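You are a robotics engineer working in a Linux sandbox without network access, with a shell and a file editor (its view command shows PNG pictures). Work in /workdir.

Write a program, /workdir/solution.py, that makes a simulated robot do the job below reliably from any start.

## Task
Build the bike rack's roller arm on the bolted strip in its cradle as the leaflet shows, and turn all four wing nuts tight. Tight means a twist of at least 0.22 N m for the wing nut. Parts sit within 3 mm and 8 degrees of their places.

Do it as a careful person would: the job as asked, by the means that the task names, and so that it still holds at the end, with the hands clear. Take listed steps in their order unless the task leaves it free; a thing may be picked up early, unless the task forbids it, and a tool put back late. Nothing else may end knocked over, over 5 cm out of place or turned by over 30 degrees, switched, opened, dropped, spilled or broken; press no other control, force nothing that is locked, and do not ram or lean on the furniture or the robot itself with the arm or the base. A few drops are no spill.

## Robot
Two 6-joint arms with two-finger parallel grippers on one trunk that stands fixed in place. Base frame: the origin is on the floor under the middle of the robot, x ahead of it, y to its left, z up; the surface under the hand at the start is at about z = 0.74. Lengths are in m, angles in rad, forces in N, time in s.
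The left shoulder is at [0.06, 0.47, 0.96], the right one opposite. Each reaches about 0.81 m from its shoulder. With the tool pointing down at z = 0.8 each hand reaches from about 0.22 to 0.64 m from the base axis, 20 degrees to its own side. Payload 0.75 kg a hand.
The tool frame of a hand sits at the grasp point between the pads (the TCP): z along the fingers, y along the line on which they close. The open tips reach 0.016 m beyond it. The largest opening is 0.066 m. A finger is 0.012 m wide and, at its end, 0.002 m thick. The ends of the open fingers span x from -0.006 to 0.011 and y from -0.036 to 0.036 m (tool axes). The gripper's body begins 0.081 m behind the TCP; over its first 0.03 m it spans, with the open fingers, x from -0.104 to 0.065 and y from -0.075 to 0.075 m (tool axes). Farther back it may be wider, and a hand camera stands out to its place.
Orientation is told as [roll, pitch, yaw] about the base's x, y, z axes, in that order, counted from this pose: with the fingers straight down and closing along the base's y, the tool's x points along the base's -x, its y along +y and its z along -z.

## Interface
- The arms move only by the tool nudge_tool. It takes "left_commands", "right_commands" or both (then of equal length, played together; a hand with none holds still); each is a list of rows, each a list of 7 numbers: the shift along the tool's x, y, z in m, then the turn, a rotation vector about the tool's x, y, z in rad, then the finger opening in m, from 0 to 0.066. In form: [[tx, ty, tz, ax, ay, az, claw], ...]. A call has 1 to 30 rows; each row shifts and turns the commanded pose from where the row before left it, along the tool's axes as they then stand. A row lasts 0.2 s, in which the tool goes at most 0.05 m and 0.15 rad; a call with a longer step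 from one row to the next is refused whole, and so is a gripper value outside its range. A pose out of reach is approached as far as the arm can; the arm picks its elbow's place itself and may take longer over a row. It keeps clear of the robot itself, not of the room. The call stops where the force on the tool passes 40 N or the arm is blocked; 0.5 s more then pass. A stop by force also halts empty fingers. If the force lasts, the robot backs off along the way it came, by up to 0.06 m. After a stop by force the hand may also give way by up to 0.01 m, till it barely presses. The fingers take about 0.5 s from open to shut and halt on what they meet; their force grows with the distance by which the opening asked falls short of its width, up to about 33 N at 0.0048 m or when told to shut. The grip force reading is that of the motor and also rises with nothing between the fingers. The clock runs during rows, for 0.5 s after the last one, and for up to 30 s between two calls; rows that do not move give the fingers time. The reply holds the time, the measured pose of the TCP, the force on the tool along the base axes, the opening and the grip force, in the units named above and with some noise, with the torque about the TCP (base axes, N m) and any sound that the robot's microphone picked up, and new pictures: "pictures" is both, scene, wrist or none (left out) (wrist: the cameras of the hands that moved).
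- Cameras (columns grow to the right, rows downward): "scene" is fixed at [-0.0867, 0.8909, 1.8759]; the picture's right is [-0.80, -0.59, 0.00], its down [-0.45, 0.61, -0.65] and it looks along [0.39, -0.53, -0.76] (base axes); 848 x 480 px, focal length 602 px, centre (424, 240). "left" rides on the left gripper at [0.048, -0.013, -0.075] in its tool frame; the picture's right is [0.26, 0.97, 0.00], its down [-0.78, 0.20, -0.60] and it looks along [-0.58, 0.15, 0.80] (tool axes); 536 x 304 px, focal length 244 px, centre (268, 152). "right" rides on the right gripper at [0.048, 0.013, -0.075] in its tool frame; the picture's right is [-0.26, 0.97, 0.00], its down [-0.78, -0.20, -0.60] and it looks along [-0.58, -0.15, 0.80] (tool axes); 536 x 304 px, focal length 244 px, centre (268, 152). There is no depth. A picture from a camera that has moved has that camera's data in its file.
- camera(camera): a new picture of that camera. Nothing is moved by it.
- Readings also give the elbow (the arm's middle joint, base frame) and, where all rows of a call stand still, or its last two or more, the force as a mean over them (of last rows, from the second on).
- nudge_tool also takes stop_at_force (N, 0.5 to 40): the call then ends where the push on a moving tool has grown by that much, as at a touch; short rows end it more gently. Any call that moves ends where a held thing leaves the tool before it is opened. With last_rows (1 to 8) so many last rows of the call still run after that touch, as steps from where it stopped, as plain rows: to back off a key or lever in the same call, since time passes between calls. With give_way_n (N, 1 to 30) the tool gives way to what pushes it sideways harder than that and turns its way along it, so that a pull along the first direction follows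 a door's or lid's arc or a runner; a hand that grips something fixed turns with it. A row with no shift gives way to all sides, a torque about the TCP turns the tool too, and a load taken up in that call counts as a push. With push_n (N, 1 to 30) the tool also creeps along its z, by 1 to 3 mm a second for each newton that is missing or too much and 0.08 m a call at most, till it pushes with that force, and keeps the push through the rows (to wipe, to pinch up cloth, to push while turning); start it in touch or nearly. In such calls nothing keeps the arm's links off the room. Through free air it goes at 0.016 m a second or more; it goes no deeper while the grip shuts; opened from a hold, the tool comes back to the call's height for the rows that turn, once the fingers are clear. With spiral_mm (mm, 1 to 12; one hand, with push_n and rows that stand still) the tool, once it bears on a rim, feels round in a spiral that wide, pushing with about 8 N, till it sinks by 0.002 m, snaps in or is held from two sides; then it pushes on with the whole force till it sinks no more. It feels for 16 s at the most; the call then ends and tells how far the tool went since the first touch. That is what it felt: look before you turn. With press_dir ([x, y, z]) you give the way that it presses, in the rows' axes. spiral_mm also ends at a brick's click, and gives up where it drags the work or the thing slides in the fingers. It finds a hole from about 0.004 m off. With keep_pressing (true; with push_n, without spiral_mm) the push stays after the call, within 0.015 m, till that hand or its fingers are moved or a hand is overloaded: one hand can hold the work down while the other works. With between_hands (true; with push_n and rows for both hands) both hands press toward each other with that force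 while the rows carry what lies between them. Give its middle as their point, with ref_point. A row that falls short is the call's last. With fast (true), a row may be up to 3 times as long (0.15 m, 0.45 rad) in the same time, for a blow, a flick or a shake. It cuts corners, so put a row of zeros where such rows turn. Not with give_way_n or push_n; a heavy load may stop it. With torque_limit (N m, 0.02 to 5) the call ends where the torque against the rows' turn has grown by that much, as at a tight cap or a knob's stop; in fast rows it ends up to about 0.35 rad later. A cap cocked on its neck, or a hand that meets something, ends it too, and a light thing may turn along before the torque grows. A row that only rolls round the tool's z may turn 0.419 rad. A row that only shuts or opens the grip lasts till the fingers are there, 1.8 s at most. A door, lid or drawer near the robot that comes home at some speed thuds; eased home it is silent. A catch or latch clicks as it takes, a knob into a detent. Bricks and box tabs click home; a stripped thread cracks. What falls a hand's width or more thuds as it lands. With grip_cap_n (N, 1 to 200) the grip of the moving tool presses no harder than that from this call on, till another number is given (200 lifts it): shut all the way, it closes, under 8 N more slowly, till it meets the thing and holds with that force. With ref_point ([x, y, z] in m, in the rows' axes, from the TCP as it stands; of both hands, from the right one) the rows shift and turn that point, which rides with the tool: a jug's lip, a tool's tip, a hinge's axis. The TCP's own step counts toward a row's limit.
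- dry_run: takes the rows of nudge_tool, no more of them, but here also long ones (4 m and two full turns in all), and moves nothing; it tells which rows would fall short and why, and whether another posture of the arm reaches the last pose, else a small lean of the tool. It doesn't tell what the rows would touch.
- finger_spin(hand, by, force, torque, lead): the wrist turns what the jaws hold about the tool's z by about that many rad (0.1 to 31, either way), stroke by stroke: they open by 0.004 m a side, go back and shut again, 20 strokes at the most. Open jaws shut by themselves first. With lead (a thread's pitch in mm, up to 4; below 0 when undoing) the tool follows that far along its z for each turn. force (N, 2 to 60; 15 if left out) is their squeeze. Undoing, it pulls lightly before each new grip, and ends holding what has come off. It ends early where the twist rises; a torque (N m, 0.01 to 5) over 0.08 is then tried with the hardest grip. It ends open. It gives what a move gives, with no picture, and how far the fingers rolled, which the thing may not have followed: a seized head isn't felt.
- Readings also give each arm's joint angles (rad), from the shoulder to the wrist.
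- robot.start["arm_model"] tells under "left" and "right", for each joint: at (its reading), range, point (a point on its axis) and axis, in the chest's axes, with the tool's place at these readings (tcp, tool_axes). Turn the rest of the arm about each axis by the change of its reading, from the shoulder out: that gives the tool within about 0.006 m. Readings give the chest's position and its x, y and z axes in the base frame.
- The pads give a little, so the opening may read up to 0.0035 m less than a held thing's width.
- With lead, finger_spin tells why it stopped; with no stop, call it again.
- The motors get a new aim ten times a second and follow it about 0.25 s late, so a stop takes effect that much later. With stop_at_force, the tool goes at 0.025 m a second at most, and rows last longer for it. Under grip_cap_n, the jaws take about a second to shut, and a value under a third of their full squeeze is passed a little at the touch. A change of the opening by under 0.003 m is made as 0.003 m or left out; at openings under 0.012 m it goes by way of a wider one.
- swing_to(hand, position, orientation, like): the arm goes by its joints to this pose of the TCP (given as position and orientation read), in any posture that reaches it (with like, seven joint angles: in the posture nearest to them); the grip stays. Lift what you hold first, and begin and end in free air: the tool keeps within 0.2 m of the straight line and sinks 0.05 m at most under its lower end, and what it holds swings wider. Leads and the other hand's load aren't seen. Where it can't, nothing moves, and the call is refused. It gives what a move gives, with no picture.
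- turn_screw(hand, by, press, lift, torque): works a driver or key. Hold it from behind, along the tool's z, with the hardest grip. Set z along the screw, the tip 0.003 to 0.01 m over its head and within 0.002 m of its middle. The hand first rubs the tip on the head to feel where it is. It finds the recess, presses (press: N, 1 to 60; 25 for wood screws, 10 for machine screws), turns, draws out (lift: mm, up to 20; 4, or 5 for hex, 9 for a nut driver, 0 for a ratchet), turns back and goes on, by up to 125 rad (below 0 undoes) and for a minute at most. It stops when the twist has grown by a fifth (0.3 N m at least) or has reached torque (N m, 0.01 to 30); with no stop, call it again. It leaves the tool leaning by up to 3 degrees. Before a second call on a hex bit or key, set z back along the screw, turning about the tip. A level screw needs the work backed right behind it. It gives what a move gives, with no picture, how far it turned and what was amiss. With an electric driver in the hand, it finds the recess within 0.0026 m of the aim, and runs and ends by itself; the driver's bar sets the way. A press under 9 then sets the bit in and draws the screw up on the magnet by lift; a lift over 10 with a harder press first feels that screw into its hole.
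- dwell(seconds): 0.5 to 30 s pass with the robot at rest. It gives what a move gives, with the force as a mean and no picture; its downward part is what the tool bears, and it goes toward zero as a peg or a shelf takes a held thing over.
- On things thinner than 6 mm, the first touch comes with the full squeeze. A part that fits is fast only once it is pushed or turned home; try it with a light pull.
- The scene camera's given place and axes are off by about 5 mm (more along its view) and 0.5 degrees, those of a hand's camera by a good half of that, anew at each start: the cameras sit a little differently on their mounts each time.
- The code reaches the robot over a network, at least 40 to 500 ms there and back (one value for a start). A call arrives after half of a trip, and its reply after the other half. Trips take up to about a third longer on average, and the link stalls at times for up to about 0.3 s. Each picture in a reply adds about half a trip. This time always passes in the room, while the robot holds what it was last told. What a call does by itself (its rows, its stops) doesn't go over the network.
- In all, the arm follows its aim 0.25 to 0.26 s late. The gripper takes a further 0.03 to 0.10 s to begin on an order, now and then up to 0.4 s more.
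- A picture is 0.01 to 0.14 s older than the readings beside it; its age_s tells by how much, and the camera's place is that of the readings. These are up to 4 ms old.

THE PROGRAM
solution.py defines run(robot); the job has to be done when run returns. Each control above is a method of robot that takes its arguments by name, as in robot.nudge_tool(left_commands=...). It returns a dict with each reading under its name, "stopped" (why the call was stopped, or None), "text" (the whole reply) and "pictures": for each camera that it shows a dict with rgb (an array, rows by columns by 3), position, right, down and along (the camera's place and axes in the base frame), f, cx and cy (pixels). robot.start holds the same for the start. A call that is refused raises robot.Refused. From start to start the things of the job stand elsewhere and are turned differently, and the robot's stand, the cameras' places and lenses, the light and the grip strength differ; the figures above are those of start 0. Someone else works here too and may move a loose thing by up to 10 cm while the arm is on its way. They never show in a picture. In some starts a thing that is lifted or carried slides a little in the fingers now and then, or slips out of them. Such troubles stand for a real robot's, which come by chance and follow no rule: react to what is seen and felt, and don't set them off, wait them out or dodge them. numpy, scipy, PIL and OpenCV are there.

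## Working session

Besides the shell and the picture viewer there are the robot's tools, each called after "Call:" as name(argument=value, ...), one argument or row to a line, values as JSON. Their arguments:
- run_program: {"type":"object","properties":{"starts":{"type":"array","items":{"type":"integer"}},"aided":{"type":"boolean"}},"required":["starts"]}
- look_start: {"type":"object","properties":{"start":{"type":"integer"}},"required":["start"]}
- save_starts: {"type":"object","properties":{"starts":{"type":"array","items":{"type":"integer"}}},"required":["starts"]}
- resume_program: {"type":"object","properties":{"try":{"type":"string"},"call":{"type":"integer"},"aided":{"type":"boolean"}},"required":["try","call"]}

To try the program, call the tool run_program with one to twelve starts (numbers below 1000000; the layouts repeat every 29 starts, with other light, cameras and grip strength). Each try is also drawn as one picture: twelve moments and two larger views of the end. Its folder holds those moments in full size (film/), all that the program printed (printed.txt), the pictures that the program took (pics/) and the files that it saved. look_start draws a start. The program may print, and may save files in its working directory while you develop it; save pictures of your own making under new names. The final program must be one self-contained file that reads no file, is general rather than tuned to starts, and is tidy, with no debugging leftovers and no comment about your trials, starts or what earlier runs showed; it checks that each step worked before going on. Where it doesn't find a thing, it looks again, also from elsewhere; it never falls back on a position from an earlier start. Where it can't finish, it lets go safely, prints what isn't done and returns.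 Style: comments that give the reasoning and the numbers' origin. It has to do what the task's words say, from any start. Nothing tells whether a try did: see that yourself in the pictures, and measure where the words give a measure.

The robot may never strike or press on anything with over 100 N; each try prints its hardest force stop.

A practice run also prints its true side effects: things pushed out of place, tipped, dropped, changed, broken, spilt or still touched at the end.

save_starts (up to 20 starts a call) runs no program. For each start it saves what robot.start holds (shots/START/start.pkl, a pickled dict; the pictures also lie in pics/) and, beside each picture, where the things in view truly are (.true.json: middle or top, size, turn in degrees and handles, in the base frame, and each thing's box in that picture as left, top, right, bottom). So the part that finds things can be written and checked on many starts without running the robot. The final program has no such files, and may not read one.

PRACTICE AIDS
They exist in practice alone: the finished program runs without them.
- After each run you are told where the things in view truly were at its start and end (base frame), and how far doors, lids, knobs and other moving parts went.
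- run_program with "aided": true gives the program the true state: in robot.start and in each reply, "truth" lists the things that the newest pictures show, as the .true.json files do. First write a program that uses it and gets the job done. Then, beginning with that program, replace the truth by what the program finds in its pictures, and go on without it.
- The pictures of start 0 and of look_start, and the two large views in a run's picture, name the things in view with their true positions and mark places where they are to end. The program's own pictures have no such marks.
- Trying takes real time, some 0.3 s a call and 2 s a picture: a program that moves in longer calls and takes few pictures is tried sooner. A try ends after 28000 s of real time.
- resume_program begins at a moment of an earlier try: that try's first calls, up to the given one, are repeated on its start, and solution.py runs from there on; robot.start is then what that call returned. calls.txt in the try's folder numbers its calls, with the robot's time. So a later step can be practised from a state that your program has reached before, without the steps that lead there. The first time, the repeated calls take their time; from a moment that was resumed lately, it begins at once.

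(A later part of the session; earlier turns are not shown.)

Call:
run_program(
  starts=[0,1,2,3,4,5,6,7,8,9],
  aided=true,
)

```text
start 0: the program ran to its end; ended at 124 s after 66 calls; force stops 0; side effects: none; picture: runs/017_start0/film.png
truly, at the start (base frame, m): top strip middle [0.621, 0.089, 0.768], turned -85.0 degrees; rack roller middle [0.412, 0.369, 0.77], turned -62.0 degrees; nylon washer middle [0.46, 0.487, 0.759], turned -90.0 degrees; nylon washer middle [0.46, 0.553, 0.759], turned -90.0 degrees; short spacer middle [0.401, 0.44, 0.759], turned 73.0 degrees; rack roller middle [0.69, -0.195, 0.758], turned -93.0 degrees; nylon washer middle [0.46, -0.227, 0.759], turned -90.0 degrees; short spacer middle [0.524, -0.202, 0.763], turned -54.0 degrees; rope pulley middle [0.571, -0.308, 0.756], turned 150.0 degrees; long spacer middle [0.692, 0.523, 0.758], turned -102.0 degrees; wing nut middle [0.542, 0.552, 0.757], turned 140.0 degrees; wing nut middle [0.369, 0.597, 0.748], turned -142.0 degrees; wing nut middle [0.397, -0.187, 0.748], turned 28.0 degrees; wing nut middle [0.357, -0.275, 0.757], turned 25.0 degrees; bolted strip middle [0.52, 0.13, 0.823], turned -90.0 degrees; arm cradle middle [0.52, 0.13, 0.76], turned -90.0 degrees
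truly, at the end (base frame, m): top strip middle [0.621, 0.089, 0.768], turned -85.0 degrees; rack roller middle [0.412, 0.369, 0.77], turned -62.0 degrees; nylon washer middle [0.46, 0.487, 0.759], turned -90.0 degrees; nylon washer middle [0.46, 0.553, 0.759], turned -90.0 degrees; short spacer middle [0.401, 0.44, 0.759], turned 73.0 degrees; rack roller middle [0.69, -0.195, 0.758], turned -93.0 degrees; nylon washer middle [0.46, -0.227, 0.759], turned -90.0 degrees; nylon washer middle [0.46, -0.293, 0.759], turned -90.0 degrees; short spacer middle [0.524, -0.202, 0.763], turned -54.0 degrees; rope pulley middle [0.571, -0.308, 0.756], turned 150.0 degrees; long spacer middle [0.692, 0.523, 0.758], turned -102.0 degrees; wing nut middle [0.542, 0.552, 0.757], turned 140.0 degrees; wing nut middle [0.369, 0.597, 0.748], turned -142.0 degrees; wing nut middle [0.397, -0.187, 0.748], turned 28.0 degrees; wing nut middle [0.357, -0.275, 0.757], turned 25.0 degrees; left peg board middle [0.495, 0.52, 0.751], turned -90.0 degrees
fit 0.94 [0.5227 0.1315 0.0029]

start 1: the program ran to its end; ended at 132 s after 68 calls; force stops 0; side effects: none; picture: runs/017_start1/film.png
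truly, at the start (base frame, m): top strip middle [0.573, -0.003, 0.768], turned -86.0 degrees; rack roller middle [0.393, 0.307, 0.77], turned 65.0 degrees; nylon washer middle [0.41, 0.387, 0.759], turned -90.0 degrees; nylon washer middle [0.41, 0.453, 0.759], turned -90.0 degrees; short spacer middle [0.454, 0.391, 0.763], turned 0.0 degrees; rack roller middle [0.471, -0.396, 0.779], turned -73.0 degrees; nylon washer middle [0.422, -0.338, 0.759], turned -86.0 degrees; nylon washer middle [0.427, -0.404, 0.759], turned -86.0 degrees; short spacer middle [0.491, -0.333, 0.763], turned -86.0 degrees; rope pulley middle [0.554, -0.398, 0.756], turned 74.0 degrees; long spacer middle [0.459, 0.469, 0.784], turned -11.0 degrees; wing nut middle [0.346, 0.476, 0.757], turned -63.0 degrees; wing nut middle [0.309, 0.348, 0.75], turned -8.0 degrees; wing nut middle [0.359, -0.291, 0.747], turned 180.0 degrees; wing nut middle [0.357, -0.409, 0.76], turned -176.0 degrees; bolted strip middle [0.47, 0.03, 0.823], turned -90.0 degrees
truly, at the end (base frame, m): top strip middle [0.573, -0.003, 0.768], turned -86.0 degrees; rack roller middle [0.393, 0.307, 0.77], turned 65.0 degrees; nylon washer middle [0.41, 0.387, 0.759], turned -90.0 degrees; nylon washer middle [0.41, 0.453, 0.759], turned -90.0 degrees; short spacer middle [0.454, 0.391, 0.763], turned 0.0 degrees; rack roller middle [0.471, -0.396, 0.779], turned -73.0 degrees; nylon washer middle [0.422, -0.338, 0.759], turned -86.0 degrees; nylon washer middle [0.427, -0.404, 0.759], turned -86.0 degrees; short spacer middle [0.491, -0.333, 0.763], turned -86.0 degrees; rope pulley middle [0.554, -0.398, 0.756], turned 74.0 degrees; long spacer middle [0.459, 0.469, 0.784], turned -11.0 degrees; wing nut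 middle [0.346, 0.476, 0.757], turned -63.0 degrees; wing nut middle [0.309, 0.348, 0.75], turned -8.0 degrees; wing nut middle [0.359, -0.291, 0.747], turned 180.0 degrees; wing nut middle [0.357, -0.409, 0.76], turned -176.0 degrees; left peg board middle [0.445, 0.42, 0.751], turned -90.0 degrees
fit 0.95 [0.4757 0.032  0.0049]

start 2: the program ran to its end; ended at 161 s after 68 calls; force stops 0; side effects: none; picture: runs/017_start2/film.png
truly, at the start (base frame, m): top strip middle [0.581, 0.102, 0.768], turned -93.0 degrees; rack roller middle [0.569, 0.429, 0.779], turned -69.0 degrees; nylon washer middle [0.41, 0.437, 0.759], turned -90.0 degrees; nylon washer middle [0.41, 0.503, 0.759], turned -90.0 degrees; short spacer middle [0.48, 0.437, 0.763], turned -90.0 degrees; rack roller middle [0.581, -0.268, 0.779], turned 148.0 degrees; nylon washer middle [0.411, -0.274, 0.759], turned -87.0 degrees; nylon washer middle [0.415, -0.34, 0.759], turned -87.0 degrees; short spacer middle [0.481, -0.27, 0.763], turned -87.0 degrees; rope pulley middle [0.52, -0.376, 0.753], turned -22.0 degrees; long spacer middle [0.486, 0.517, 0.784], turned 23.0 degrees; wing nut middle [0.288, 0.498, 0.747], turned -101.0 degrees; wing nut middle [0.354, 0.519, 0.757], turned 171.0 degrees; wing nut middle [0.364, -0.245, 0.75], turned 14.0 degrees; wing nut middle [0.331, -0.317, 0.757], turned 172.0 degrees; bolted strip middle [0.47, 0.08, 0.823], turned -90.0 degrees
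truly, at the end (base frame, m): top strip middle [0.581, 0.102, 0.768], turned -93.0 degrees; rack roller middle [0.569, 0.429, 0.779], turned -69.0 degrees; nylon washer middle [0.41, 0.437, 0.759], turned -90.0 degrees; nylon washer middle [0.41, 0.503, 0.759], turned -90.0 degrees; short spacer middle [0.48, 0.437, 0.763], turned -90.0 degrees; rack roller middle [0.581, -0.268, 0.779], turned 148.0 degrees; nylon washer middle [0.411, -0.274, 0.759], turned -87.0 degrees; nylon washer middle [0.415, -0.34, 0.759], turned -87.0 degrees; short spacer middle [0.481, -0.27, 0.763], turned -87.0 degrees; rope pulley middle [0.52, -0.376, 0.753], turned -22.0 degrees; long spacer middle [0.486, 0.517, 0.784], turned 23.0 degrees; wing nut middle [0.288, 0.498, 0.747], turned -101.0 degrees; wing nut middle [0.354, 0.519, 0.757], turned 171.0 degrees; wing nut middle [0.364, -0.245, 0.75], turned 14.0 degrees; wing nut middle [0.331, -0.317, 0.757], turned 172.0 degrees; left peg board middle [0.445, 0.47, 0.751], turned -90.0 degrees
fit 0.95 [ 0.4723  0.0744 -0.0055]

start 3: the program ran to its end; ended at 130 s after 68 calls; force stops 0; side effects: none; picture: runs/017_start3/film.png
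truly, at the start (base frame, m): top strip middle [0.63, 0.063, 0.768], turned -84.0 degrees; rack roller middle [0.6, 0.387, 0.779], turned -90.0 degrees; nylon washer middle [0.46, 0.387, 0.759], turned -90.0 degrees; nylon washer middle [0.46, 0.453, 0.759], turned -90.0 degrees; short spacer middle [0.408, 0.281, 0.754], turned 114.0 degrees; rack roller middle [0.617, -0.316, 0.779], turned -5.0 degrees; nylon washer middle [0.46, -0.327, 0.759], turned -90.0 degrees; nylon washer middle [0.46, -0.393, 0.759], turned -90.0 degrees; short spacer middle [0.53, -0.327, 0.763], turned -90.0 degrees; rope pulley middle [0.558, -0.414, 0.756], turned 16.0 degrees; long spacer middle [0.668, 0.539, 0.758], turned -28.0 degrees; wing nut middle [0.408, 0.443, 0.757], turned -25.0 degrees; wing nut middle [0.522, 0.467, 0.757], turned -138.0 degrees; wing nut middle [0.65, -0.367, 0.748], turned 8.0 degrees; wing nut middle [0.352, -0.438, 0.748], turned -131.0 degrees; bolted strip middle [0.52, 0.03, 0.823], turned -90.0 degrees
truly, at the end (base frame, m): top strip middle [0.63, 0.063, 0.768], turned -84.0 degrees; rack roller middle [0.6, 0.387, 0.779], turned -90.0 degrees; nylon washer middle [0.46, 0.387, 0.759], turned -90.0 degrees; nylon washer middle [0.46, 0.453, 0.759], turned -90.0 degrees; short spacer middle [0.408, 0.281, 0.754], turned 114.0 degrees; rack roller middle [0.617, -0.316, 0.779], turned -5.0 degrees; nylon washer middle [0.46, -0.327, 0.759], turned -90.0 degrees; nylon washer middle [0.46, -0.393, 0.759], turned -90.0 degrees; short spacer middle [0.53, -0.327, 0.763], turned -90.0 degrees; rope pulley middle [0.558, -0.414, 0.756], turned 16.0 degrees; long spacer middle [0.668, 0.539, 0.758], turned -28.0 degrees; wing nut middle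 [0.408, 0.443, 0.757], turned -25.0 degrees; wing nut middle [0.522, 0.467, 0.757], turned -138.0 degrees; wing nut middle [0.65, -0.367, 0.748], turned 8.0 degrees; wing nut middle [0.352, -0.438, 0.748], turned -131.0 degrees; left peg board middle [0.495, 0.42, 0.751], turned -90.0 degrees
fit 0.95 [0.5241 0.0317 0.0046]

start 4: the program ran to its end; ended at 121 s after 66 calls; force stops 0; side effects: none; picture: runs/017_start4/film.png
truly, at the start (base frame, m): top strip middle [0.623, 0.107, 0.768], turned -87.0 degrees; rack roller middle [0.426, 0.385, 0.77], turned -80.0 degrees; nylon washer middle [0.46, 0.487, 0.759], turned -90.0 degrees; nylon washer middle [0.46, 0.553, 0.759], turned -90.0 degrees; short spacer middle [0.586, 0.449, 0.76], turned 106.0 degrees; rack roller middle [0.38, -0.187, 0.779], turned -1.0 degrees; nylon washer middle [0.468, -0.218, 0.759], turned -92.0 degrees; nylon washer middle [0.465, -0.284, 0.759], turned -92.0 degrees; short spacer middle [0.518, -0.197, 0.763], turned -179.0 degrees; rope pulley middle [0.364, -0.25, 0.756], turned -108.0 degrees; long spacer middle [0.535, 0.56, 0.784], turned 26.0 degrees; wing nut middle [0.546, 0.504, 0.757], turned 170.0 degrees; wing nut middle [0.39, 0.553, 0.76], turned -180.0 degrees; wing nut middle [0.655, -0.3, 0.748], turned -54.0 degrees; wing nut middle [0.398, -0.319, 0.75], turned 178.0 degrees; left peg board middle [0.495, 0.52, 0.751], turned -90.0 degrees
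truly, at the end (base frame, m): top strip middle [0.623, 0.107, 0.768], turned -87.0 degrees; rack roller middle [0.426, 0.385, 0.77], turned -80.0 degrees; nylon washer middle [0.46, 0.487, 0.759], turned -90.0 degrees; nylon washer middle [0.46, 0.553, 0.759], turned -90.0 degrees; short spacer middle [0.586, 0.449, 0.76], turned 106.0 degrees; rack roller middle [0.38, -0.187, 0.779], turned -1.0 degrees; nylon washer middle [0.468, -0.218, 0.759], turned -92.0 degrees; nylon washer middle [0.465, -0.284, 0.759], turned -92.0 degrees; short spacer middle [0.518, -0.197, 0.763], turned -179.0 degrees; rope pulley middle [0.364, -0.25, 0.756], turned -108.0 degrees; long spacer middle [0.535, 0.56, 0.784], turned 26.0 degrees; wing nut middle [0.546, 0.504, 0.757], turned 170.0 degrees; wing nut middle [0.39, 0.553, 0.76], turned -180.0 degrees; wing nut middle [0.655, -0.3, 0.748], turned -54.0 degrees; wing nut middle [0.398, -0.319, 0.75], turned 178.0 degrees; left peg board middle [0.495, 0.52, 0.751], turned -90.0 degrees
fit 0.95 [0.5197 0.1384 0.0079]

start 5: the program ran to its end; ended at 138 s after 68 calls; force stops 0; side effects: none; picture: runs/017_start5/film.png
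truly, at the start (base frame, m): top strip middle [0.622, -0.053, 0.768], turned -89.0 degrees; rack roller middle [0.433, 0.184, 0.77], turned 93.0 degrees; short spacer middle [0.54, 0.249, 0.761], turned -70.0 degrees; rack roller middle [0.424, -0.42, 0.779], turned 96.0 degrees; nylon washer middle [0.47, -0.421, 0.759], turned -93.0 degrees; nylon washer middle [0.467, -0.487, 0.759], turned -93.0 degrees; short spacer middle [0.54, -0.424, 0.763], turned -93.0 degrees; rope pulley middle [0.537, -0.49, 0.764], turned -93.0 degrees; long spacer middle [0.682, 0.321, 0.758], turned -93.0 degrees; wing nut middle [0.391, 0.342, 0.757], turned -166.0 degrees; wing nut middle [0.543, 0.36, 0.757], turned 180.0 degrees; wing nut middle [0.64, -0.471, 0.757], turned -10.0 degrees; wing nut middle [0.374, -0.469, 0.757], turned -43.0 degrees; bolted strip middle [0.52, -0.07, 0.823], turned -90.0 degrees; arm cradle middle [0.52, -0.07, 0.76], turned -90.0 degrees; strip rest middle [0.622, -0.053, 0.75], turned -89.0 degrees
truly, at the end (base frame, m): top strip middle [0.622, -0.053, 0.768], turned -89.0 degrees; rack roller middle [0.433, 0.184, 0.77], turned 93.0 degrees; nylon washer middle [0.46, 0.287, 0.759], turned -90.0 degrees; nylon washer middle [0.46, 0.353, 0.759], turned -90.0 degrees; short spacer middle [0.54, 0.249, 0.761], turned -70.0 degrees; rack roller middle [0.424, -0.42, 0.779], turned 96.0 degrees; nylon washer middle [0.47, -0.421, 0.759], turned -93.0 degrees; nylon washer middle [0.467, -0.487, 0.759], turned -93.0 degrees; short spacer middle [0.54, -0.424, 0.763], turned -93.0 degrees; rope pulley middle [0.537, -0.49, 0.764], turned -93.0 degrees; long spacer middle [0.682, 0.321, 0.758], turned -93.0 degrees; wing nut middle [0.391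, 0.342, 0.757], turned -166.0 degrees; wing nut middle [0.543, 0.36, 0.757], turned 180.0 degrees; wing nut middle [0.64, -0.471, 0.757], turned -10.0 degrees; wing nut middle [0.374, -0.469, 0.757], turned -43.0 degrees; right peg board middle [0.504, -0.456, 0.752], turned -93.0 degrees
fit 0.94 [ 0.5205 -0.0689  0.0019]

start 6: the program ran to its end; ended at 129 s after 68 calls; force stops 0; side effects: none; picture: runs/017_start6/film.png
truly, at the start (base frame, m): top strip middle [0.58, -0.051, 0.768], turned -89.0 degrees; rack roller middle [0.553, 0.334, 0.779], turned -92.0 degrees; nylon washer middle [0.413, 0.339, 0.759], turned -92.0 degrees; nylon washer middle [0.416, 0.405, 0.759], turned -92.0 degrees; short spacer middle [0.498, 0.31, 0.763], turned -78.0 degrees; rack roller middle [0.537, -0.402, 0.779], turned -97.0 degrees; nylon washer middle [0.398, -0.385, 0.759], turned -97.0 degrees; nylon washer middle [0.39, -0.451, 0.759], turned -97.0 degrees; short spacer middle [0.522, -0.462, 0.763], turned -30.0 degrees; rope pulley middle [0.458, -0.415, 0.761], turned -109.0 degrees; long spacer middle [0.505, 0.427, 0.784], turned -7.0 degrees; wing nut middle [0.313, 0.356, 0.757], turned -174.0 degrees; wing nut middle [0.372, 0.362, 0.757], turned -152.0 degrees; wing nut middle [0.433, -0.497, 0.748], turned 144.0 degrees; wing nut middle [0.351, -0.459, 0.757], turned 87.0 degrees; bolted strip middle [0.47, -0.02, 0.823], turned -90.0 degrees
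truly, at the end (base frame, m): top strip middle [0.58, -0.051, 0.768], turned -89.0 degrees; rack roller middle [0.553, 0.334, 0.779], turned -92.0 degrees; nylon washer middle [0.416, 0.405, 0.759], turned -92.0 degrees; rack roller middle [0.537, -0.402, 0.779], turned -97.0 degrees; nylon washer middle [0.398, -0.385, 0.759], turned -97.0 degrees; nylon washer middle [0.39, -0.451, 0.759], turned -97.0 degrees; short spacer middle [0.522, -0.462, 0.763], turned -30.0 degrees; rope pulley middle [0.458, -0.415, 0.761], turned -109.0 degrees; long spacer middle [0.505, 0.427, 0.784], turned -7.0 degrees; wing nut middle [0.372, 0.362, 0.757], turned -152.0 degrees; wing nut middle [0.433, -0.497, 0.748], turned 144.0 degrees; wing nut middle [0.351, -0.459, 0.757], turned 87.0 degrees; right peg board middle [0.429, -0.422, 0.752], turned -97.0 degrees; left peg board middle [0.45, 0.371, 0.751], turned -92.0 degrees
fit 0.95 [ 0.4685 -0.0195 -0.0041]

start 7: the program ran to its end; ended at 140 s after 68 calls; force stops 0; side effects: none; picture: runs/017_start7/film.png
truly, at the start (base frame, m): top strip middle [0.579, 0.104, 0.768], turned -89.0 degrees; rack roller middle [0.386, 0.339, 0.77], turned 15.0 degrees; nylon washer middle [0.395, 0.424, 0.759], turned -89.0 degrees; nylon washer middle [0.394, 0.49, 0.759], turned -89.0 degrees; short spacer middle [0.514, 0.422, 0.763], turned -99.0 degrees; rack roller middle [0.578, -0.29, 0.779], turned -90.0 degrees; nylon washer middle [0.438, -0.291, 0.759], turned -90.0 degrees; nylon washer middle [0.438, -0.357, 0.759], turned -90.0 degrees; short spacer middle [0.508, -0.291, 0.763], turned -90.0 degrees; rope pulley middle [0.508, -0.357, 0.764], turned -90.0 degrees; long spacer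 middle [0.463, 0.5, 0.784], turned 124.0 degrees; wing nut middle [0.276, 0.403, 0.748], turned 39.0 degrees; wing nut middle [0.335, 0.47, 0.757], turned -122.0 degrees; wing nut middle [0.597, -0.357, 0.757], turned -23.0 degrees; wing nut middle [0.326, -0.302, 0.748], turned 75.0 degrees; bolted strip middle [0.47, 0.08, 0.823], turned -90.0 degrees
truly, at the end (base frame, m): top strip middle [0.579, 0.104, 0.768], turned -89.0 degrees; rack roller middle [0.386, 0.339, 0.77], turned 15.0 degrees; nylon washer middle [0.395, 0.424, 0.759], turned -89.0 degrees; nylon washer middle [0.394, 0.49, 0.759], turned -89.0 degrees; short spacer middle [0.514, 0.422, 0.763], turned -99.0 degrees; rack roller middle [0.578, -0.29, 0.779], turned -90.0 degrees; nylon washer middle [0.438, -0.291, 0.759], turned -90.0 degrees; nylon washer middle [0.438, -0.357, 0.759], turned -90.0 degrees; short spacer middle [0.508, -0.291, 0.763], turned -90.0 degrees; rope pulley middle [0.508, -0.357, 0.764], turned -90.0 degrees; long spacer middle [0.463, 0.5, 0.784], turned 124.0 degrees; wing nut middle [0.276, 0.403, 0.748], turned 39.0 degrees; wing nut middle [0.335, 0.47, 0.757], turned -122.0 degrees; wing nut middle [0.597, -0.357, 0.757], turned -23.0 degrees; wing nut middle [0.326, -0.302, 0.748], turned 75.0 degrees; left peg board middle [0.43, 0.458, 0.751], turned -89.0 degrees
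fit 0.95 [ 0.474   0.0783 -0.0077]

start 8: the program ran to its end; ended at 135 s after 68 calls; force stops 0; side effects: none; picture: runs/017_start8/film.png
truly, at the start (base frame, m): top strip middle [0.619, -0.06, 0.768], turned -90.0 degrees; rack roller middle [0.604, 0.292, 0.779], turned -87.0 degrees; nylon washer middle [0.464, 0.285, 0.759], turned -87.0 degrees; nylon washer middle [0.461, 0.351, 0.759], turned -87.0 degrees; short spacer middle [0.399, 0.186, 0.754], turned -87.0 degrees; rack roller middle [0.314, -0.419, 0.757], turned 85.0 degrees; nylon washer middle [0.463, -0.427, 0.759], turned -91.0 degrees; nylon washer middle [0.461, -0.493, 0.759], turned -91.0 degrees; short spacer middle [0.631, -0.461, 0.763], turned -145.0 degrees; rope pulley middle [0.523, -0.409, 0.76], turned 87.0 degrees; long spacer middle [0.565, 0.372, 0.784], turned 14.0 degrees; wing nut middle [0.364, 0.269, 0.757], turned -2.0 degrees; wing nut middle [0.389, 0.363, 0.757], turned 51.0 degrees; wing nut middle [0.353, -0.535, 0.747], turned -76.0 degrees; wing nut middle [0.519, -0.512, 0.756], turned -96.0 degrees; bolted strip middle [0.52, -0.07, 0.823], turned -90.0 degrees
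truly, at the end (base frame, m): top strip middle [0.619, -0.06, 0.768], turned -90.0 degrees; rack roller middle [0.604, 0.292, 0.779], turned -87.0 degrees; nylon washer middle [0.464, 0.285, 0.759], turned -87.0 degrees; nylon washer middle [0.461, 0.351, 0.759], turned -87.0 degrees; short spacer middle [0.399, 0.186, 0.754], turned -87.0 degrees; rack roller middle [0.314, -0.419, 0.757], turned 85.0 degrees; nylon washer middle [0.463, -0.427, 0.759], turned -91.0 degrees; nylon washer middle [0.461, -0.493, 0.759], turned -91.0 degrees; short spacer middle [0.631, -0.461, 0.763], turned -145.0 degrees; rope pulley middle [0.523, -0.409, 0.76], turned 87.0 degrees; long spacer middle [0.565, 0.372, 0.784], turned 14.0 degrees; wing nut middle [0.364, 0.269, 0.757], turned -2.0 degrees; wing nut middle [0.389, 0.363, 0.757], turned 51.0 degrees; wing nut middle [0.353, -0.535, 0.747], turned -76.0 degrees; wing nut middle [0.519, -0.512, 0.756], turned -96.0 degrees; right peg board middle [0.497, -0.46, 0.752], turned -91.0 degrees
fit 0.94 [ 0.5249 -0.0654  0.0075]

start 9: the program ran to its end; ended at 129 s after 68 calls; force stops 0; side effects: none; picture: runs/017_start9/film.png
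truly, at the start (base frame, m): top strip middle [0.62, 0.124, 0.768], turned -90.0 degrees; rack roller middle [0.424, 0.303, 0.77], turned 28.0 degrees; nylon washer middle [0.476, 0.441, 0.759], turned -89.0 degrees; nylon washer middle [0.475, 0.507, 0.759], turned -89.0 degrees; short spacer middle [0.546, 0.442, 0.763], turned -89.0 degrees; rack roller middle [0.686, -0.268, 0.757], turned -87.0 degrees; nylon washer middle [0.46, -0.277, 0.759], turned -90.0 degrees; nylon washer middle [0.46, -0.343, 0.759], turned -90.0 degrees; short spacer middle [0.65, -0.356, 0.759], turned -24.0 degrees; rope pulley middle [0.575, -0.354, 0.756], turned 170.0 degrees; long spacer middle [0.577, 0.517, 0.784], turned -156.0 degrees; wing nut middle [0.36, 0.454, 0.748], turned -6.0 degrees; wing nut middle [0.405, 0.505, 0.76], turned -179.0 degrees; wing nut middle [0.369, -0.242, 0.748], turned 34.0 degrees; wing nut middle [0.412, -0.384, 0.748], turned -73.0 degrees; bolted strip middle [0.52, 0.08, 0.823], turned -90.0 degrees
truly, at the end (base frame, m): top strip middle [0.62, 0.124, 0.768], turned -90.0 degrees; rack roller middle [0.424, 0.303, 0.77], turned 28.0 degrees; nylon washer middle [0.476, 0.441, 0.759], turned -89.0 degrees; nylon washer middle [0.475, 0.507, 0.759], turned -89.0 degrees; short spacer middle [0.546, 0.442, 0.763], turned -89.0 degrees; rack roller middle [0.686, -0.268, 0.757], turned -87.0 degrees; nylon washer middle [0.46, -0.343, 0.759], turned -90.0 degrees; short spacer middle [0.65, -0.356, 0.759], turned -24.0 degrees; rope pulley middle [0.575, -0.354, 0.756], turned 170.0 degrees; long spacer middle [0.577, 0.517, 0.784], turned -156.0 degrees; wing nut middle [0.36, 0.454, 0.748], turned -6.0 degrees; wing nut middle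 [0.405, 0.505, 0.76], turned -179.0 degrees; wing nut middle [0.369, -0.242, 0.748], turned 34.0 degrees; wing nut middle [0.412, -0.384, 0.748], turned -73.0 degrees; left peg board middle [0.51, 0.474, 0.751], turned -89.0 degrees; right peg board middle [0.495, -0.31, 0.752], turned -90.0 degrees
fit 0.93 [ 0.5164  0.0754 -0.0046]
```

Call:
run_program(
  starts=[10,11,12,13,14,15,16,17,18,19],
  aided=true,
)

```text
start 10: the program ran to its end; ended at 121 s after 68 calls; force stops 0; side effects: none; picture: runs/018_start10/film.png
truly, at the start (base frame, m): top strip middle [0.623, 0.072, 0.768], turned -85.0 degrees; rack roller middle [0.429, 0.317, 0.77], turned -139.0 degrees; nylon washer middle [0.46, 0.387, 0.759], turned -90.0 degrees; nylon washer middle [0.46, 0.453, 0.759], turned -90.0 degrees; short spacer middle [0.414, 0.244, 0.754], turned 116.0 degrees; rack roller middle [0.626, -0.333, 0.779], turned 23.0 degrees; nylon washer middle [0.46, -0.322, 0.759], turned -95.0 degrees; nylon washer middle [0.454, -0.388, 0.759], turned -95.0 degrees; short spacer middle [0.623, -0.413, 0.763], turned -92.0 degrees; rope pulley middle [0.506, -0.427, 0.755], turned -175.0 degrees; long spacer middle [0.618, 0.443, 0.784], turned 168.0 degrees; wing nut middle [0.339, 0.369, 0.748], turned 2.0 degrees; wing nut middle [0.397, 0.406, 0.757], turned 44.0 degrees; wing nut middle [0.392, -0.29, 0.753], turned 104.0 degrees; wing nut middle [0.378, -0.406, 0.757], turned -152.0 degrees; bolted strip middle [0.52, 0.03, 0.823], turned -90.0 degrees
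truly, at the end (base frame, m): top strip middle [0.623, 0.072, 0.768], turned -85.0 degrees; rack roller middle [0.429, 0.317, 0.77], turned -139.0 degrees; nylon washer middle [0.46, 0.387, 0.759], turned -90.0 degrees; nylon washer middle [0.46, 0.453, 0.759], turned -90.0 degrees; short spacer middle [0.414, 0.244, 0.754], turned 116.0 degrees; rack roller middle [0.626, -0.333, 0.779], turned 23.0 degrees; nylon washer middle [0.46, -0.322, 0.759], turned -95.0 degrees; nylon washer middle [0.454, -0.388, 0.759], turned -95.0 degrees; short spacer middle [0.623, -0.413, 0.763], turned -92.0 degrees; rope pulley middle [0.506, -0.427, 0.755], turned -175.0 degrees; long spacer middle [0.618, 0.443, 0.784], turned 168.0 degrees; wing nut middle [0.339, 0.369, 0.748], turned 2.0 degrees; wing nut middle [0.397, 0.406, 0.757], turned 44.0 degrees; wing nut middle [0.392, -0.29, 0.753], turned 104.0 degrees; wing nut middle [0.378, -0.406, 0.757], turned -152.0 degrees; left peg board middle [0.495, 0.42, 0.751], turned -90.0 degrees
fit 0.94 [0.5277 0.0328 0.0035]

start 11: the program ran to its end; ended at 141 s after 68 calls; force stops 0; side effects: none; picture: runs/018_start11/film.png
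truly, at the start (base frame, m): top strip middle [0.629, -0.074, 0.768], turned -87.0 degrees; rack roller middle [0.42, 0.185, 0.77], turned -14.0 degrees; nylon washer middle [0.461, 0.29, 0.759], turned -85.0 degrees; nylon washer middle [0.455, 0.355, 0.759], turned -85.0 degrees; short spacer middle [0.533, 0.256, 0.76], turned -174.0 degrees; rack roller middle [0.615, -0.425, 0.779], turned -84.0 degrees; nylon washer middle [0.476, -0.44, 0.759], turned -84.0 degrees; nylon washer middle [0.483, -0.506, 0.759], turned -84.0 degrees; short spacer middle [0.557, -0.406, 0.763], turned 81.0 degrees; rope pulley middle [0.609, -0.537, 0.753], turned -156.0 degrees; long spacer middle [0.53, 0.331, 0.784], turned -162.0 degrees; wing nut middle [0.367, 0.266, 0.757], turned -168.0 degrees; wing nut middle [0.401, 0.332, 0.757], turned 157.0 degrees; wing nut middle [0.364, -0.48, 0.748], turned 18.0 degrees; wing nut middle [0.392, -0.531, 0.756], turned 114.0 degrees; bolted strip middle [0.52, -0.07, 0.823], turned -90.0 degrees
truly, at the end (base frame, m): top strip middle [0.629, -0.074, 0.768], turned -87.0 degrees; rack roller middle [0.42, 0.185, 0.77], turned -14.0 degrees; nylon washer middle [0.455, 0.355, 0.759], turned -85.0 degrees; short spacer middle [0.533, 0.256, 0.76], turned -174.0 degrees; rack roller middle [0.615, -0.425, 0.779], turned -84.0 degrees; nylon washer middle [0.476, -0.44, 0.759], turned -84.0 degrees; nylon washer middle [0.483, -0.506, 0.759], turned -84.0 degrees; short spacer middle [0.557, -0.406, 0.763], turned 81.0 degrees; rope pulley middle [0.609, -0.537, 0.753], turned -156.0 degrees; long spacer middle [0.53, 0.331, 0.784], turned -162.0 degrees; wing nut middle [0.401, 0.332, 0.757], turned 157.0 degrees; wing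 nut middle [0.364, -0.48, 0.748], turned 18.0 degrees; wing nut middle [0.392, -0.531, 0.756], turned 114.0 degrees; right peg board middle [0.515, -0.469, 0.752], turned -84.0 degrees; left peg board middle [0.493, 0.326, 0.751], turned -85.0 degrees
fit 0.94 [ 0.5199 -0.0754 -0.0117]

start 12: the program ran to its end; ended at 140 s after 68 calls; force stops 0; side effects: none; picture: runs/018_start12/film.png
truly, at the start (base frame, m): top strip middle [0.63, 0.092, 0.768], turned -89.0 degrees; rack roller middle [0.589, 0.436, 0.779], turned -93.0 degrees; nylon washer middle [0.449, 0.442, 0.759], turned -93.0 degrees; nylon washer middle [0.452, 0.508, 0.759], turned -93.0 degrees; short spacer middle [0.419, 0.306, 0.754], turned -169.0 degrees; rack roller middle [0.588, -0.208, 0.758], turned 165.0 degrees; nylon washer middle [0.46, -0.277, 0.759], turned -90.0 degrees; nylon washer middle [0.46, -0.343, 0.759], turned -90.0 degrees; short spacer middle [0.517, -0.258, 0.763], turned 153.0 degrees; rope pulley middle [0.53, -0.343, 0.764], turned -90.0 degrees; long spacer middle [0.532, 0.504, 0.784], turned 55.0 degrees; wing nut middle [0.454, 0.548, 0.748], turned 22.0 degrees; wing nut middle [0.622, 0.507, 0.757], turned 29.0 degrees; wing nut middle [0.346, -0.247, 0.748], turned 41.0 degrees; wing nut middle [0.645, -0.329, 0.748], turned -26.0 degrees; bolted strip middle [0.52, 0.08, 0.823], turned -90.0 degrees
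truly, at the end (base frame, m): top strip middle [0.63, 0.092, 0.768], turned -89.0 degrees; rack roller middle [0.589, 0.436, 0.779], turned -93.0 degrees; nylon washer middle [0.449, 0.442, 0.759], turned -93.0 degrees; nylon washer middle [0.452, 0.508, 0.759], turned -93.0 degrees; short spacer middle [0.419, 0.306, 0.754], turned -169.0 degrees; rack roller middle [0.588, -0.208, 0.758], turned 165.0 degrees; nylon washer middle [0.46, -0.277, 0.759], turned -90.0 degrees; nylon washer middle [0.46, -0.343, 0.759], turned -90.0 degrees; short spacer middle [0.517, -0.258, 0.763], turned 153.0 degrees; rope pulley middle [0.53, -0.343, 0.764], turned -90.0 degrees; long spacer middle [0.532, 0.504, 0.784], turned 55.0 degrees; wing nut middle [0.454, 0.548, 0.748], turned 22.0 degrees; wing nut middle [0.622, 0.507, 0.757], turned 29.0 degrees; wing nut middle [0.346, -0.247, 0.748], turned 41.0 degrees; wing nut middle [0.645, -0.329, 0.748], turned -26.0 degrees; left peg board middle [0.486, 0.473, 0.751], turned -93.0 degrees
fit 0.95 [ 0.5198  0.0791 -0.0024]

start 13: the program ran to its end; ended at 129 s after 68 calls; force stops 0; side effects: none; picture: runs/018_start13/film.png
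truly, at the start (base frame, m): top strip middle [0.529, -0.189, 0.768], turned -91.0 degrees; rack roller middle [0.407, 0.168, 0.779], turned -104.0 degrees; nylon washer middle [0.36, 0.187, 0.759], turned -90.0 degrees; nylon washer middle [0.36, 0.253, 0.759], turned -90.0 degrees; short spacer middle [0.314, 0.109, 0.754], turned -24.0 degrees; rack roller middle [0.512, -0.618, 0.779], turned -62.0 degrees; nylon washer middle [0.36, -0.527, 0.759], turned -90.0 degrees; nylon washer middle [0.36, -0.593, 0.759], turned -90.0 degrees; short spacer middle [0.525, -0.513, 0.763], turned -108.0 degrees; rope pulley middle [0.424, -0.632, 0.754], turned 163.0 degrees; long spacer middle [0.584, 0.268, 0.758], turned -92.0 degrees; wing nut middle [0.246, 0.254, 0.748], turned -1.0 degrees; wing nut middle [0.307, 0.296, 0.748], turned 174.0 degrees; wing nut middle [0.447, -0.499, 0.757], turned 128.0 degrees; wing nut middle [0.249, -0.612, 0.748], turned 37.0 degrees; bolted strip middle [0.42, -0.17, 0.823], turned -90.0 degrees
truly, at the end (base frame, m): top strip middle [0.529, -0.189, 0.768], turned -91.0 degrees; rack roller middle [0.407, 0.168, 0.779], turned -104.0 degrees; nylon washer middle [0.36, 0.187, 0.759], turned -90.0 degrees; nylon washer middle [0.36, 0.253, 0.759], turned -90.0 degrees; short spacer middle [0.314, 0.109, 0.754], turned -24.0 degrees; rack roller middle [0.512, -0.618, 0.779], turned -62.0 degrees; nylon washer middle [0.36, -0.527, 0.759], turned -90.0 degrees; nylon washer middle [0.36, -0.593, 0.759], turned -90.0 degrees; short spacer middle [0.525, -0.513, 0.763], turned -108.0 degrees; rope pulley middle [0.424, -0.632, 0.754], turned 163.0 degrees; long spacer middle [0.584, 0.268, 0.758], turned -92.0 degrees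; wing nut middle [0.246, 0.254, 0.748], turned -1.0 degrees; wing nut middle [0.307, 0.296, 0.748], turned 174.0 degrees; wing nut middle [0.447, -0.499, 0.757], turned 128.0 degrees; wing nut middle [0.249, -0.612, 0.748], turned 37.0 degrees; right peg board middle [0.395, -0.56, 0.752], turned -90.0 degrees
fit 0.95 [ 0.4205 -0.17    0.0018]

start 14: the program ran to its end; ended at 132 s after 68 calls; force stops 0; side effects: none; picture: runs/018_start14/film.png
truly, at the start (base frame, m): top strip middle [0.574, 0.024, 0.768], turned -93.0 degrees; rack roller middle [0.378, 0.247, 0.77], turned 20.0 degrees; nylon washer middle [0.41, 0.337, 0.759], turned -90.0 degrees; nylon washer middle [0.41, 0.403, 0.759], turned -90.0 degrees; short spacer middle [0.48, 0.337, 0.763], turned -90.0 degrees; rack roller middle [0.579, -0.474, 0.779], turned -156.0 degrees; nylon washer middle [0.442, -0.386, 0.759], turned -88.0 degrees; nylon washer middle [0.444, -0.452, 0.759], turned -88.0 degrees; short spacer middle [0.492, -0.429, 0.763], turned -9.0 degrees; rope pulley middle [0.581, -0.39, 0.763], turned 11.0 degrees; long spacer middle [0.639, 0.336, 0.758], turned 87.0 degrees; wing nut middle [0.293, 0.342, 0.748], turned 151.0 degrees; wing nut middle [0.342, 0.429, 0.757], turned -134.0 degrees; wing nut middle [0.367, -0.344, 0.751], turned -16.0 degrees; wing nut middle [0.4, -0.476, 0.757], turned -161.0 degrees; bolted strip middle [0.47, -0.02, 0.823], turned -90.0 degrees
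truly, at the end (base frame, m): top strip middle [0.574, 0.024, 0.768], turned -93.0 degrees; rack roller middle [0.378, 0.247, 0.77], turned 20.0 degrees; nylon washer middle [0.41, 0.337, 0.759], turned -90.0 degrees; nylon washer middle [0.41, 0.403, 0.759], turned -90.0 degrees; short spacer middle [0.48, 0.337, 0.763], turned -90.0 degrees; rack roller middle [0.579, -0.474, 0.779], turned -156.0 degrees; nylon washer middle [0.442, -0.386, 0.759], turned -88.0 degrees; nylon washer middle [0.444, -0.452, 0.759], turned -88.0 degrees; short spacer middle [0.492, -0.429, 0.763], turned -9.0 degrees; rope pulley middle [0.581, -0.39, 0.763], turned 11.0 degrees; long spacer middle [0.639, 0.336, 0.758], turned 87.0 degrees; wing nut middle [0.293, 0.342, 0.748], turned 151.0 degrees; wing nut middle [0.342, 0.429, 0.757], turned -134.0 degrees; wing nut middle [0.367, -0.344, 0.751], turned -16.0 degrees; wing nut middle [0.4, -0.476, 0.757], turned -161.0 degrees; left peg board middle [0.445, 0.37, 0.751], turned -90.0 degrees
fit 0.95 [ 0.4799 -0.0194 -0.0009]

start 15: the program ran to its end; ended at 126 s after 68 calls; force stops 0; side effects: none; picture: runs/018_start15/film.png
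truly, at the start (base frame, m): top strip middle [0.62, -0.071, 0.768], turned -90.0 degrees; rack roller middle [0.532, 0.272, 0.779], turned 167.0 degrees; short spacer middle [0.406, 0.184, 0.754], turned -117.0 degrees; rack roller middle [0.616, -0.51, 0.779], turned -152.0 degrees; nylon washer middle [0.46, -0.424, 0.759], turned -93.0 degrees; nylon washer middle [0.457, -0.49, 0.759], turned -93.0 degrees; short spacer middle [0.53, -0.427, 0.763], turned -93.0 degrees; rope pulley middle [0.527, -0.493, 0.764], turned -93.0 degrees; long spacer middle [0.559, 0.355, 0.784], turned -15.0 degrees; wing nut middle [0.355, 0.293, 0.757], turned -72.0 degrees; wing nut middle [0.36, 0.365, 0.757], turned -178.0 degrees; wing nut middle [0.617, -0.407, 0.757], turned -115.0 degrees; wing nut middle [0.359, -0.453, 0.757], turned 151.0 degrees; bolted strip middle [0.52, -0.07, 0.823], turned -90.0 degrees; arm cradle middle [0.52, -0.07, 0.76], turned -90.0 degrees; left peg board middle [0.495, 0.304, 0.751], turned -89.0 degrees
truly, at the end (base frame, m): top strip middle [0.62, -0.071, 0.768], turned -90.0 degrees; rack roller middle [0.532, 0.272, 0.779], turned 167.0 degrees; nylon washer middle [0.459, 0.336, 0.759], turned -89.0 degrees; short spacer middle [0.406, 0.184, 0.754], turned -117.0 degrees; rack roller middle [0.616, -0.51, 0.779], turned -152.0 degrees; nylon washer middle [0.46, -0.424, 0.759], turned -93.0 degrees; nylon washer middle [0.457, -0.49, 0.759], turned -93.0 degrees; short spacer middle [0.53, -0.427, 0.763], turned -93.0 degrees; rope pulley middle [0.527, -0.493, 0.764], turned -93.0 degrees; long spacer middle [0.559, 0.355, 0.784], turned -15.0 degrees; wing nut middle [0.617, -0.407, 0.757], turned -115.0 degrees; wing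 nut middle [0.359, -0.453, 0.757], turned 151.0 degrees; right peg board middle [0.494, -0.459, 0.752], turned -93.0 degrees; left peg board middle [0.495, 0.304, 0.751], turned -89.0 degrees
fit 0.95 [ 0.5227 -0.0712 -0.0046]

start 16: the program ran to its end; ended at 134 s after 68 calls; force stops 0; side effects: none; picture: runs/018_start16/film.png
truly, at the start (base frame, m): top strip middle [0.571, 0.096, 0.768], turned -88.0 degrees; rack roller middle [0.546, 0.441, 0.779], turned -91.0 degrees; nylon washer middle [0.406, 0.444, 0.759], turned -91.0 degrees; nylon washer middle [0.407, 0.51, 0.759], turned -91.0 degrees; short spacer middle [0.494, 0.406, 0.761], turned -92.0 degrees; rack roller middle [0.294, -0.375, 0.77], turned 148.0 degrees; nylon washer middle [0.42, -0.281, 0.759], turned -90.0 degrees; nylon washer middle [0.42, -0.347, 0.759], turned -90.0 degrees; short spacer middle [0.467, -0.321, 0.763], turned -87.0 degrees; rope pulley middle [0.551, -0.389, 0.753], turned 56.0 degrees; long spacer middle [0.502, 0.501, 0.784], turned -151.0 degrees; wing nut middle [0.336, 0.445, 0.76], turned 179.0 degrees; wing nut middle [0.311, -0.26, 0.748], turned 62.0 degrees; wing nut middle [0.367, -0.393, 0.748], turned 123.0 degrees; bolted strip middle [0.47, 0.08, 0.823], turned -90.0 degrees; arm cradle middle [0.47, 0.08, 0.76], turned -90.0 degrees
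truly, at the end (base frame, m): top strip middle [0.571, 0.096, 0.768], turned -88.0 degrees; rack roller middle [0.546, 0.441, 0.779], turned -91.0 degrees; nylon washer middle [0.406, 0.444, 0.759], turned -91.0 degrees; nylon washer middle [0.407, 0.51, 0.759], turned -91.0 degrees; short spacer middle [0.494, 0.406, 0.761], turned -92.0 degrees; rack roller middle [0.294, -0.375, 0.77], turned 148.0 degrees; nylon washer middle [0.42, -0.281, 0.759], turned -90.0 degrees; nylon washer middle [0.42, -0.347, 0.759], turned -90.0 degrees; short spacer middle [0.467, -0.321, 0.763], turned -87.0 degrees; rope pulley middle [0.551, -0.389, 0.753], turned 56.0 degrees; long spacer middle [0.502, 0.501, 0.784], turned -151.0 degrees; wing nut middle [0.336, 0.445, 0.76], turned 179.0 degrees; wing nut middle [0.287, 0.494, 0.748], turned -41.0 degrees; wing nut middle [0.311, -0.26, 0.748], turned 62.0 degrees; wing nut middle [0.367, -0.393, 0.748], turned 123.0 degrees; left peg board middle [0.442, 0.476, 0.751], turned -91.0 degrees
fit 0.95 [0.4734 0.0812 0.0033]

start 17: the program ran to its end; ended at 123 s after 66 calls; force stops 0; side effects: none; picture: runs/018_start17/film.png
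truly, at the start (base frame, m): top strip middle [0.624, 0.174, 0.768], turned -84.0 degrees; rack roller middle [0.595, 0.487, 0.779], turned -90.0 degrees; nylon washer middle [0.455, 0.487, 0.759], turned -90.0 degrees; nylon washer middle [0.455, 0.553, 0.759], turned -90.0 degrees; short spacer middle [0.408, 0.396, 0.754], turned -179.0 degrees; rack roller middle [0.412, -0.207, 0.779], turned -17.0 degrees; nylon washer middle [0.46, -0.227, 0.759], turned -90.0 degrees; nylon washer middle [0.46, -0.293, 0.759], turned -90.0 degrees; rope pulley middle [0.641, -0.313, 0.755], turned -134.0 degrees; long spacer middle [0.626, 0.628, 0.758], turned 178.0 degrees; wing nut middle [0.36, 0.574, 0.757], turned -19.0 degrees; wing nut middle [0.342, 0.528, 0.748], turned 12.0 degrees; wing nut middle [0.342, -0.189, 0.748], turned 59.0 degrees; wing nut middle [0.345, -0.314, 0.748], turned 1.0 degrees; bolted strip middle [0.52, 0.13, 0.823], turned -90.0 degrees; arm cradle middle [0.52, 0.13, 0.76], turned -90.0 degrees
truly, at the end (base frame, m): top strip middle [0.624, 0.174, 0.768], turned -84.0 degrees; rack roller middle [0.595, 0.487, 0.779], turned -90.0 degrees; nylon washer middle [0.455, 0.487, 0.759], turned -90.0 degrees; nylon washer middle [0.455, 0.553, 0.759], turned -90.0 degrees; short spacer middle [0.408, 0.396, 0.754], turned -179.0 degrees; rack roller middle [0.412, -0.207, 0.779], turned -17.0 degrees; short spacer middle [0.506, -0.311, 0.763], turned 179.0 degrees; rope pulley middle [0.641, -0.313, 0.755], turned -134.0 degrees; long spacer middle [0.626, 0.628, 0.758], turned 178.0 degrees; wing nut middle [0.36, 0.574, 0.757], turned -19.0 degrees; wing nut middle [0.342, 0.528, 0.748], turned 12.0 degrees; wing nut middle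 [0.342, -0.189, 0.748], turned 59.0 degrees; wing nut middle [0.345, -0.314, 0.748], turned 1.0 degrees; left peg board middle [0.49, 0.52, 0.751], turned -90.0 degrees; plywood spacer middle [0.149, -0.853, 0.931], turned 92.0 degrees; right peg board middle [0.495, -0.26, 0.752], turned -90.0 degrees
fit 0.94 [ 0.5242  0.1284 -0.0033]

start 18: the program ran to its end; ended at 144 s after 66 calls; force stops 0; side effects: none; picture: runs/018_start18/film.png
truly, at the start (base frame, m): top strip middle [0.622, 0.168, 0.768], turned -92.0 degrees; rack roller middle [0.397, 0.474, 0.779], turned -174.0 degrees; nylon washer middle [0.448, 0.49, 0.759], turned -90.0 degrees; nylon washer middle [0.449, 0.556, 0.759], turned -90.0 degrees; short spacer middle [0.392, 0.344, 0.754], turned -83.0 degrees; rack roller middle [0.609, -0.286, 0.779], turned 117.0 degrees; nylon washer middle [0.46, -0.227, 0.759], turned -90.0 degrees; nylon washer middle [0.46, -0.293, 0.759], turned -90.0 degrees; short spacer middle [0.517, -0.198, 0.763], turned 66.0 degrees; rope pulley middle [0.529, -0.332, 0.754], turned -73.0 degrees; long spacer middle [0.591, 0.635, 0.758], turned -173.0 degrees; wing nut middle [0.504, 0.511, 0.757], turned -12.0 degrees; wing nut middle [0.409, 0.597, 0.748], turned 108.0 degrees; wing nut middle [0.374, -0.208, 0.757], turned -157.0 degrees; wing nut middle [0.374, -0.334, 0.748], turned 71.0 degrees; left peg board middle [0.484, 0.522, 0.751], turned -90.0 degrees
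truly, at the end (base frame, m): top strip middle [0.622, 0.168, 0.768], turned -92.0 degrees; rack roller middle [0.397, 0.474, 0.779], turned -174.0 degrees; nylon washer middle [0.448, 0.49, 0.759], turned -90.0 degrees; nylon washer middle [0.449, 0.556, 0.759], turned -90.0 degrees; short spacer middle [0.392, 0.344, 0.754], turned -83.0 degrees; rack roller middle [0.609, -0.286, 0.779], turned 117.0 degrees; nylon washer middle [0.46, -0.227, 0.759], turned -90.0 degrees; nylon washer middle [0.46, -0.293, 0.759], turned -90.0 degrees; short spacer middle [0.517, -0.198, 0.763], turned 66.0 degrees; rope pulley middle [0.529, -0.332, 0.754], turned -73.0 degrees; long spacer middle [0.591, 0.635, 0.758], turned -173.0 degrees; wing nut middle [0.504, 0.511, 0.757], turned -12.0 degrees; wing nut middle [0.409, 0.597, 0.748], turned 108.0 degrees; wing nut middle [0.374, -0.208, 0.757], turned -157.0 degrees; wing nut middle [0.374, -0.334, 0.748], turned 71.0 degrees; left peg board middle [0.484, 0.522, 0.751], turned -90.0 degrees
fit 0.94 [0.5275 0.1318 0.0044]

start 19: the program ran to its end; ended at 136 s after 66 calls; force stops 0; side effects: none; picture: runs/018_start19/film.png
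truly, at the start (base frame, m): top strip middle [0.625, 0.139, 0.768], turned -90.0 degrees; rack roller middle [0.581, 0.411, 0.757], turned -10.0 degrees; nylon washer middle [0.46, 0.487, 0.759], turned -90.0 degrees; nylon washer middle [0.46, 0.553, 0.759], turned -90.0 degrees; short spacer middle [0.535, 0.458, 0.763], turned 71.0 degrees; rack roller middle [0.609, -0.249, 0.779], turned -6.0 degrees; nylon washer middle [0.46, -0.227, 0.759], turned -90.0 degrees; short spacer middle [0.509, -0.224, 0.763], turned -22.0 degrees; rope pulley middle [0.559, -0.338, 0.753], turned 101.0 degrees; long spacer middle [0.628, 0.546, 0.784], turned 108.0 degrees; wing nut middle [0.361, 0.523, 0.757], turned -37.0 degrees; wing nut middle [0.531, 0.526, 0.757], turned -139.0 degrees; wing nut middle [0.366, -0.246, 0.757], turned -133.0 degrees; wing nut middle [0.345, -0.328, 0.748], turned 1.0 degrees; bolted strip middle [0.52, 0.13, 0.823], turned -90.0 degrees; arm cradle middle [0.52, 0.13, 0.76], turned -90.0 degrees
truly, at the end (base frame, m): top strip middle [0.625, 0.139, 0.768], turned -90.0 degrees; rack roller middle [0.581, 0.411, 0.757], turned -10.0 degrees; nylon washer middle [0.46, 0.487, 0.759], turned -90.0 degrees; nylon washer middle [0.46, 0.553, 0.759], turned -90.0 degrees; short spacer middle [0.535, 0.458, 0.763], turned 71.0 degrees; rack roller middle [0.609, -0.249, 0.779], turned -6.0 degrees; short spacer middle [0.509, -0.224, 0.763], turned -22.0 degrees; rope pulley middle [0.559, -0.338, 0.753], turned 101.0 degrees; long spacer middle [0.628, 0.546, 0.784], turned 108.0 degrees; wing nut middle [0.361, 0.523, 0.757], turned -37.0 degrees; wing nut middle [0.531, 0.526, 0.757], turned -139.0 degrees; wing nut middle [0.366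, -0.246, 0.757], turned -133.0 degrees; wing nut middle [0.345, -0.328, 0.748], turned 1.0 degrees; left peg board middle [0.495, 0.52, 0.751], turned -90.0 degrees; plywood spacer middle [0.149, -0.853, 0.931], turned 92.0 degrees; right peg board middle [0.495, -0.26, 0.752], turned -90.0 degrees
fit 0.94 [ 0.5256  0.1292 -0.0052]
```

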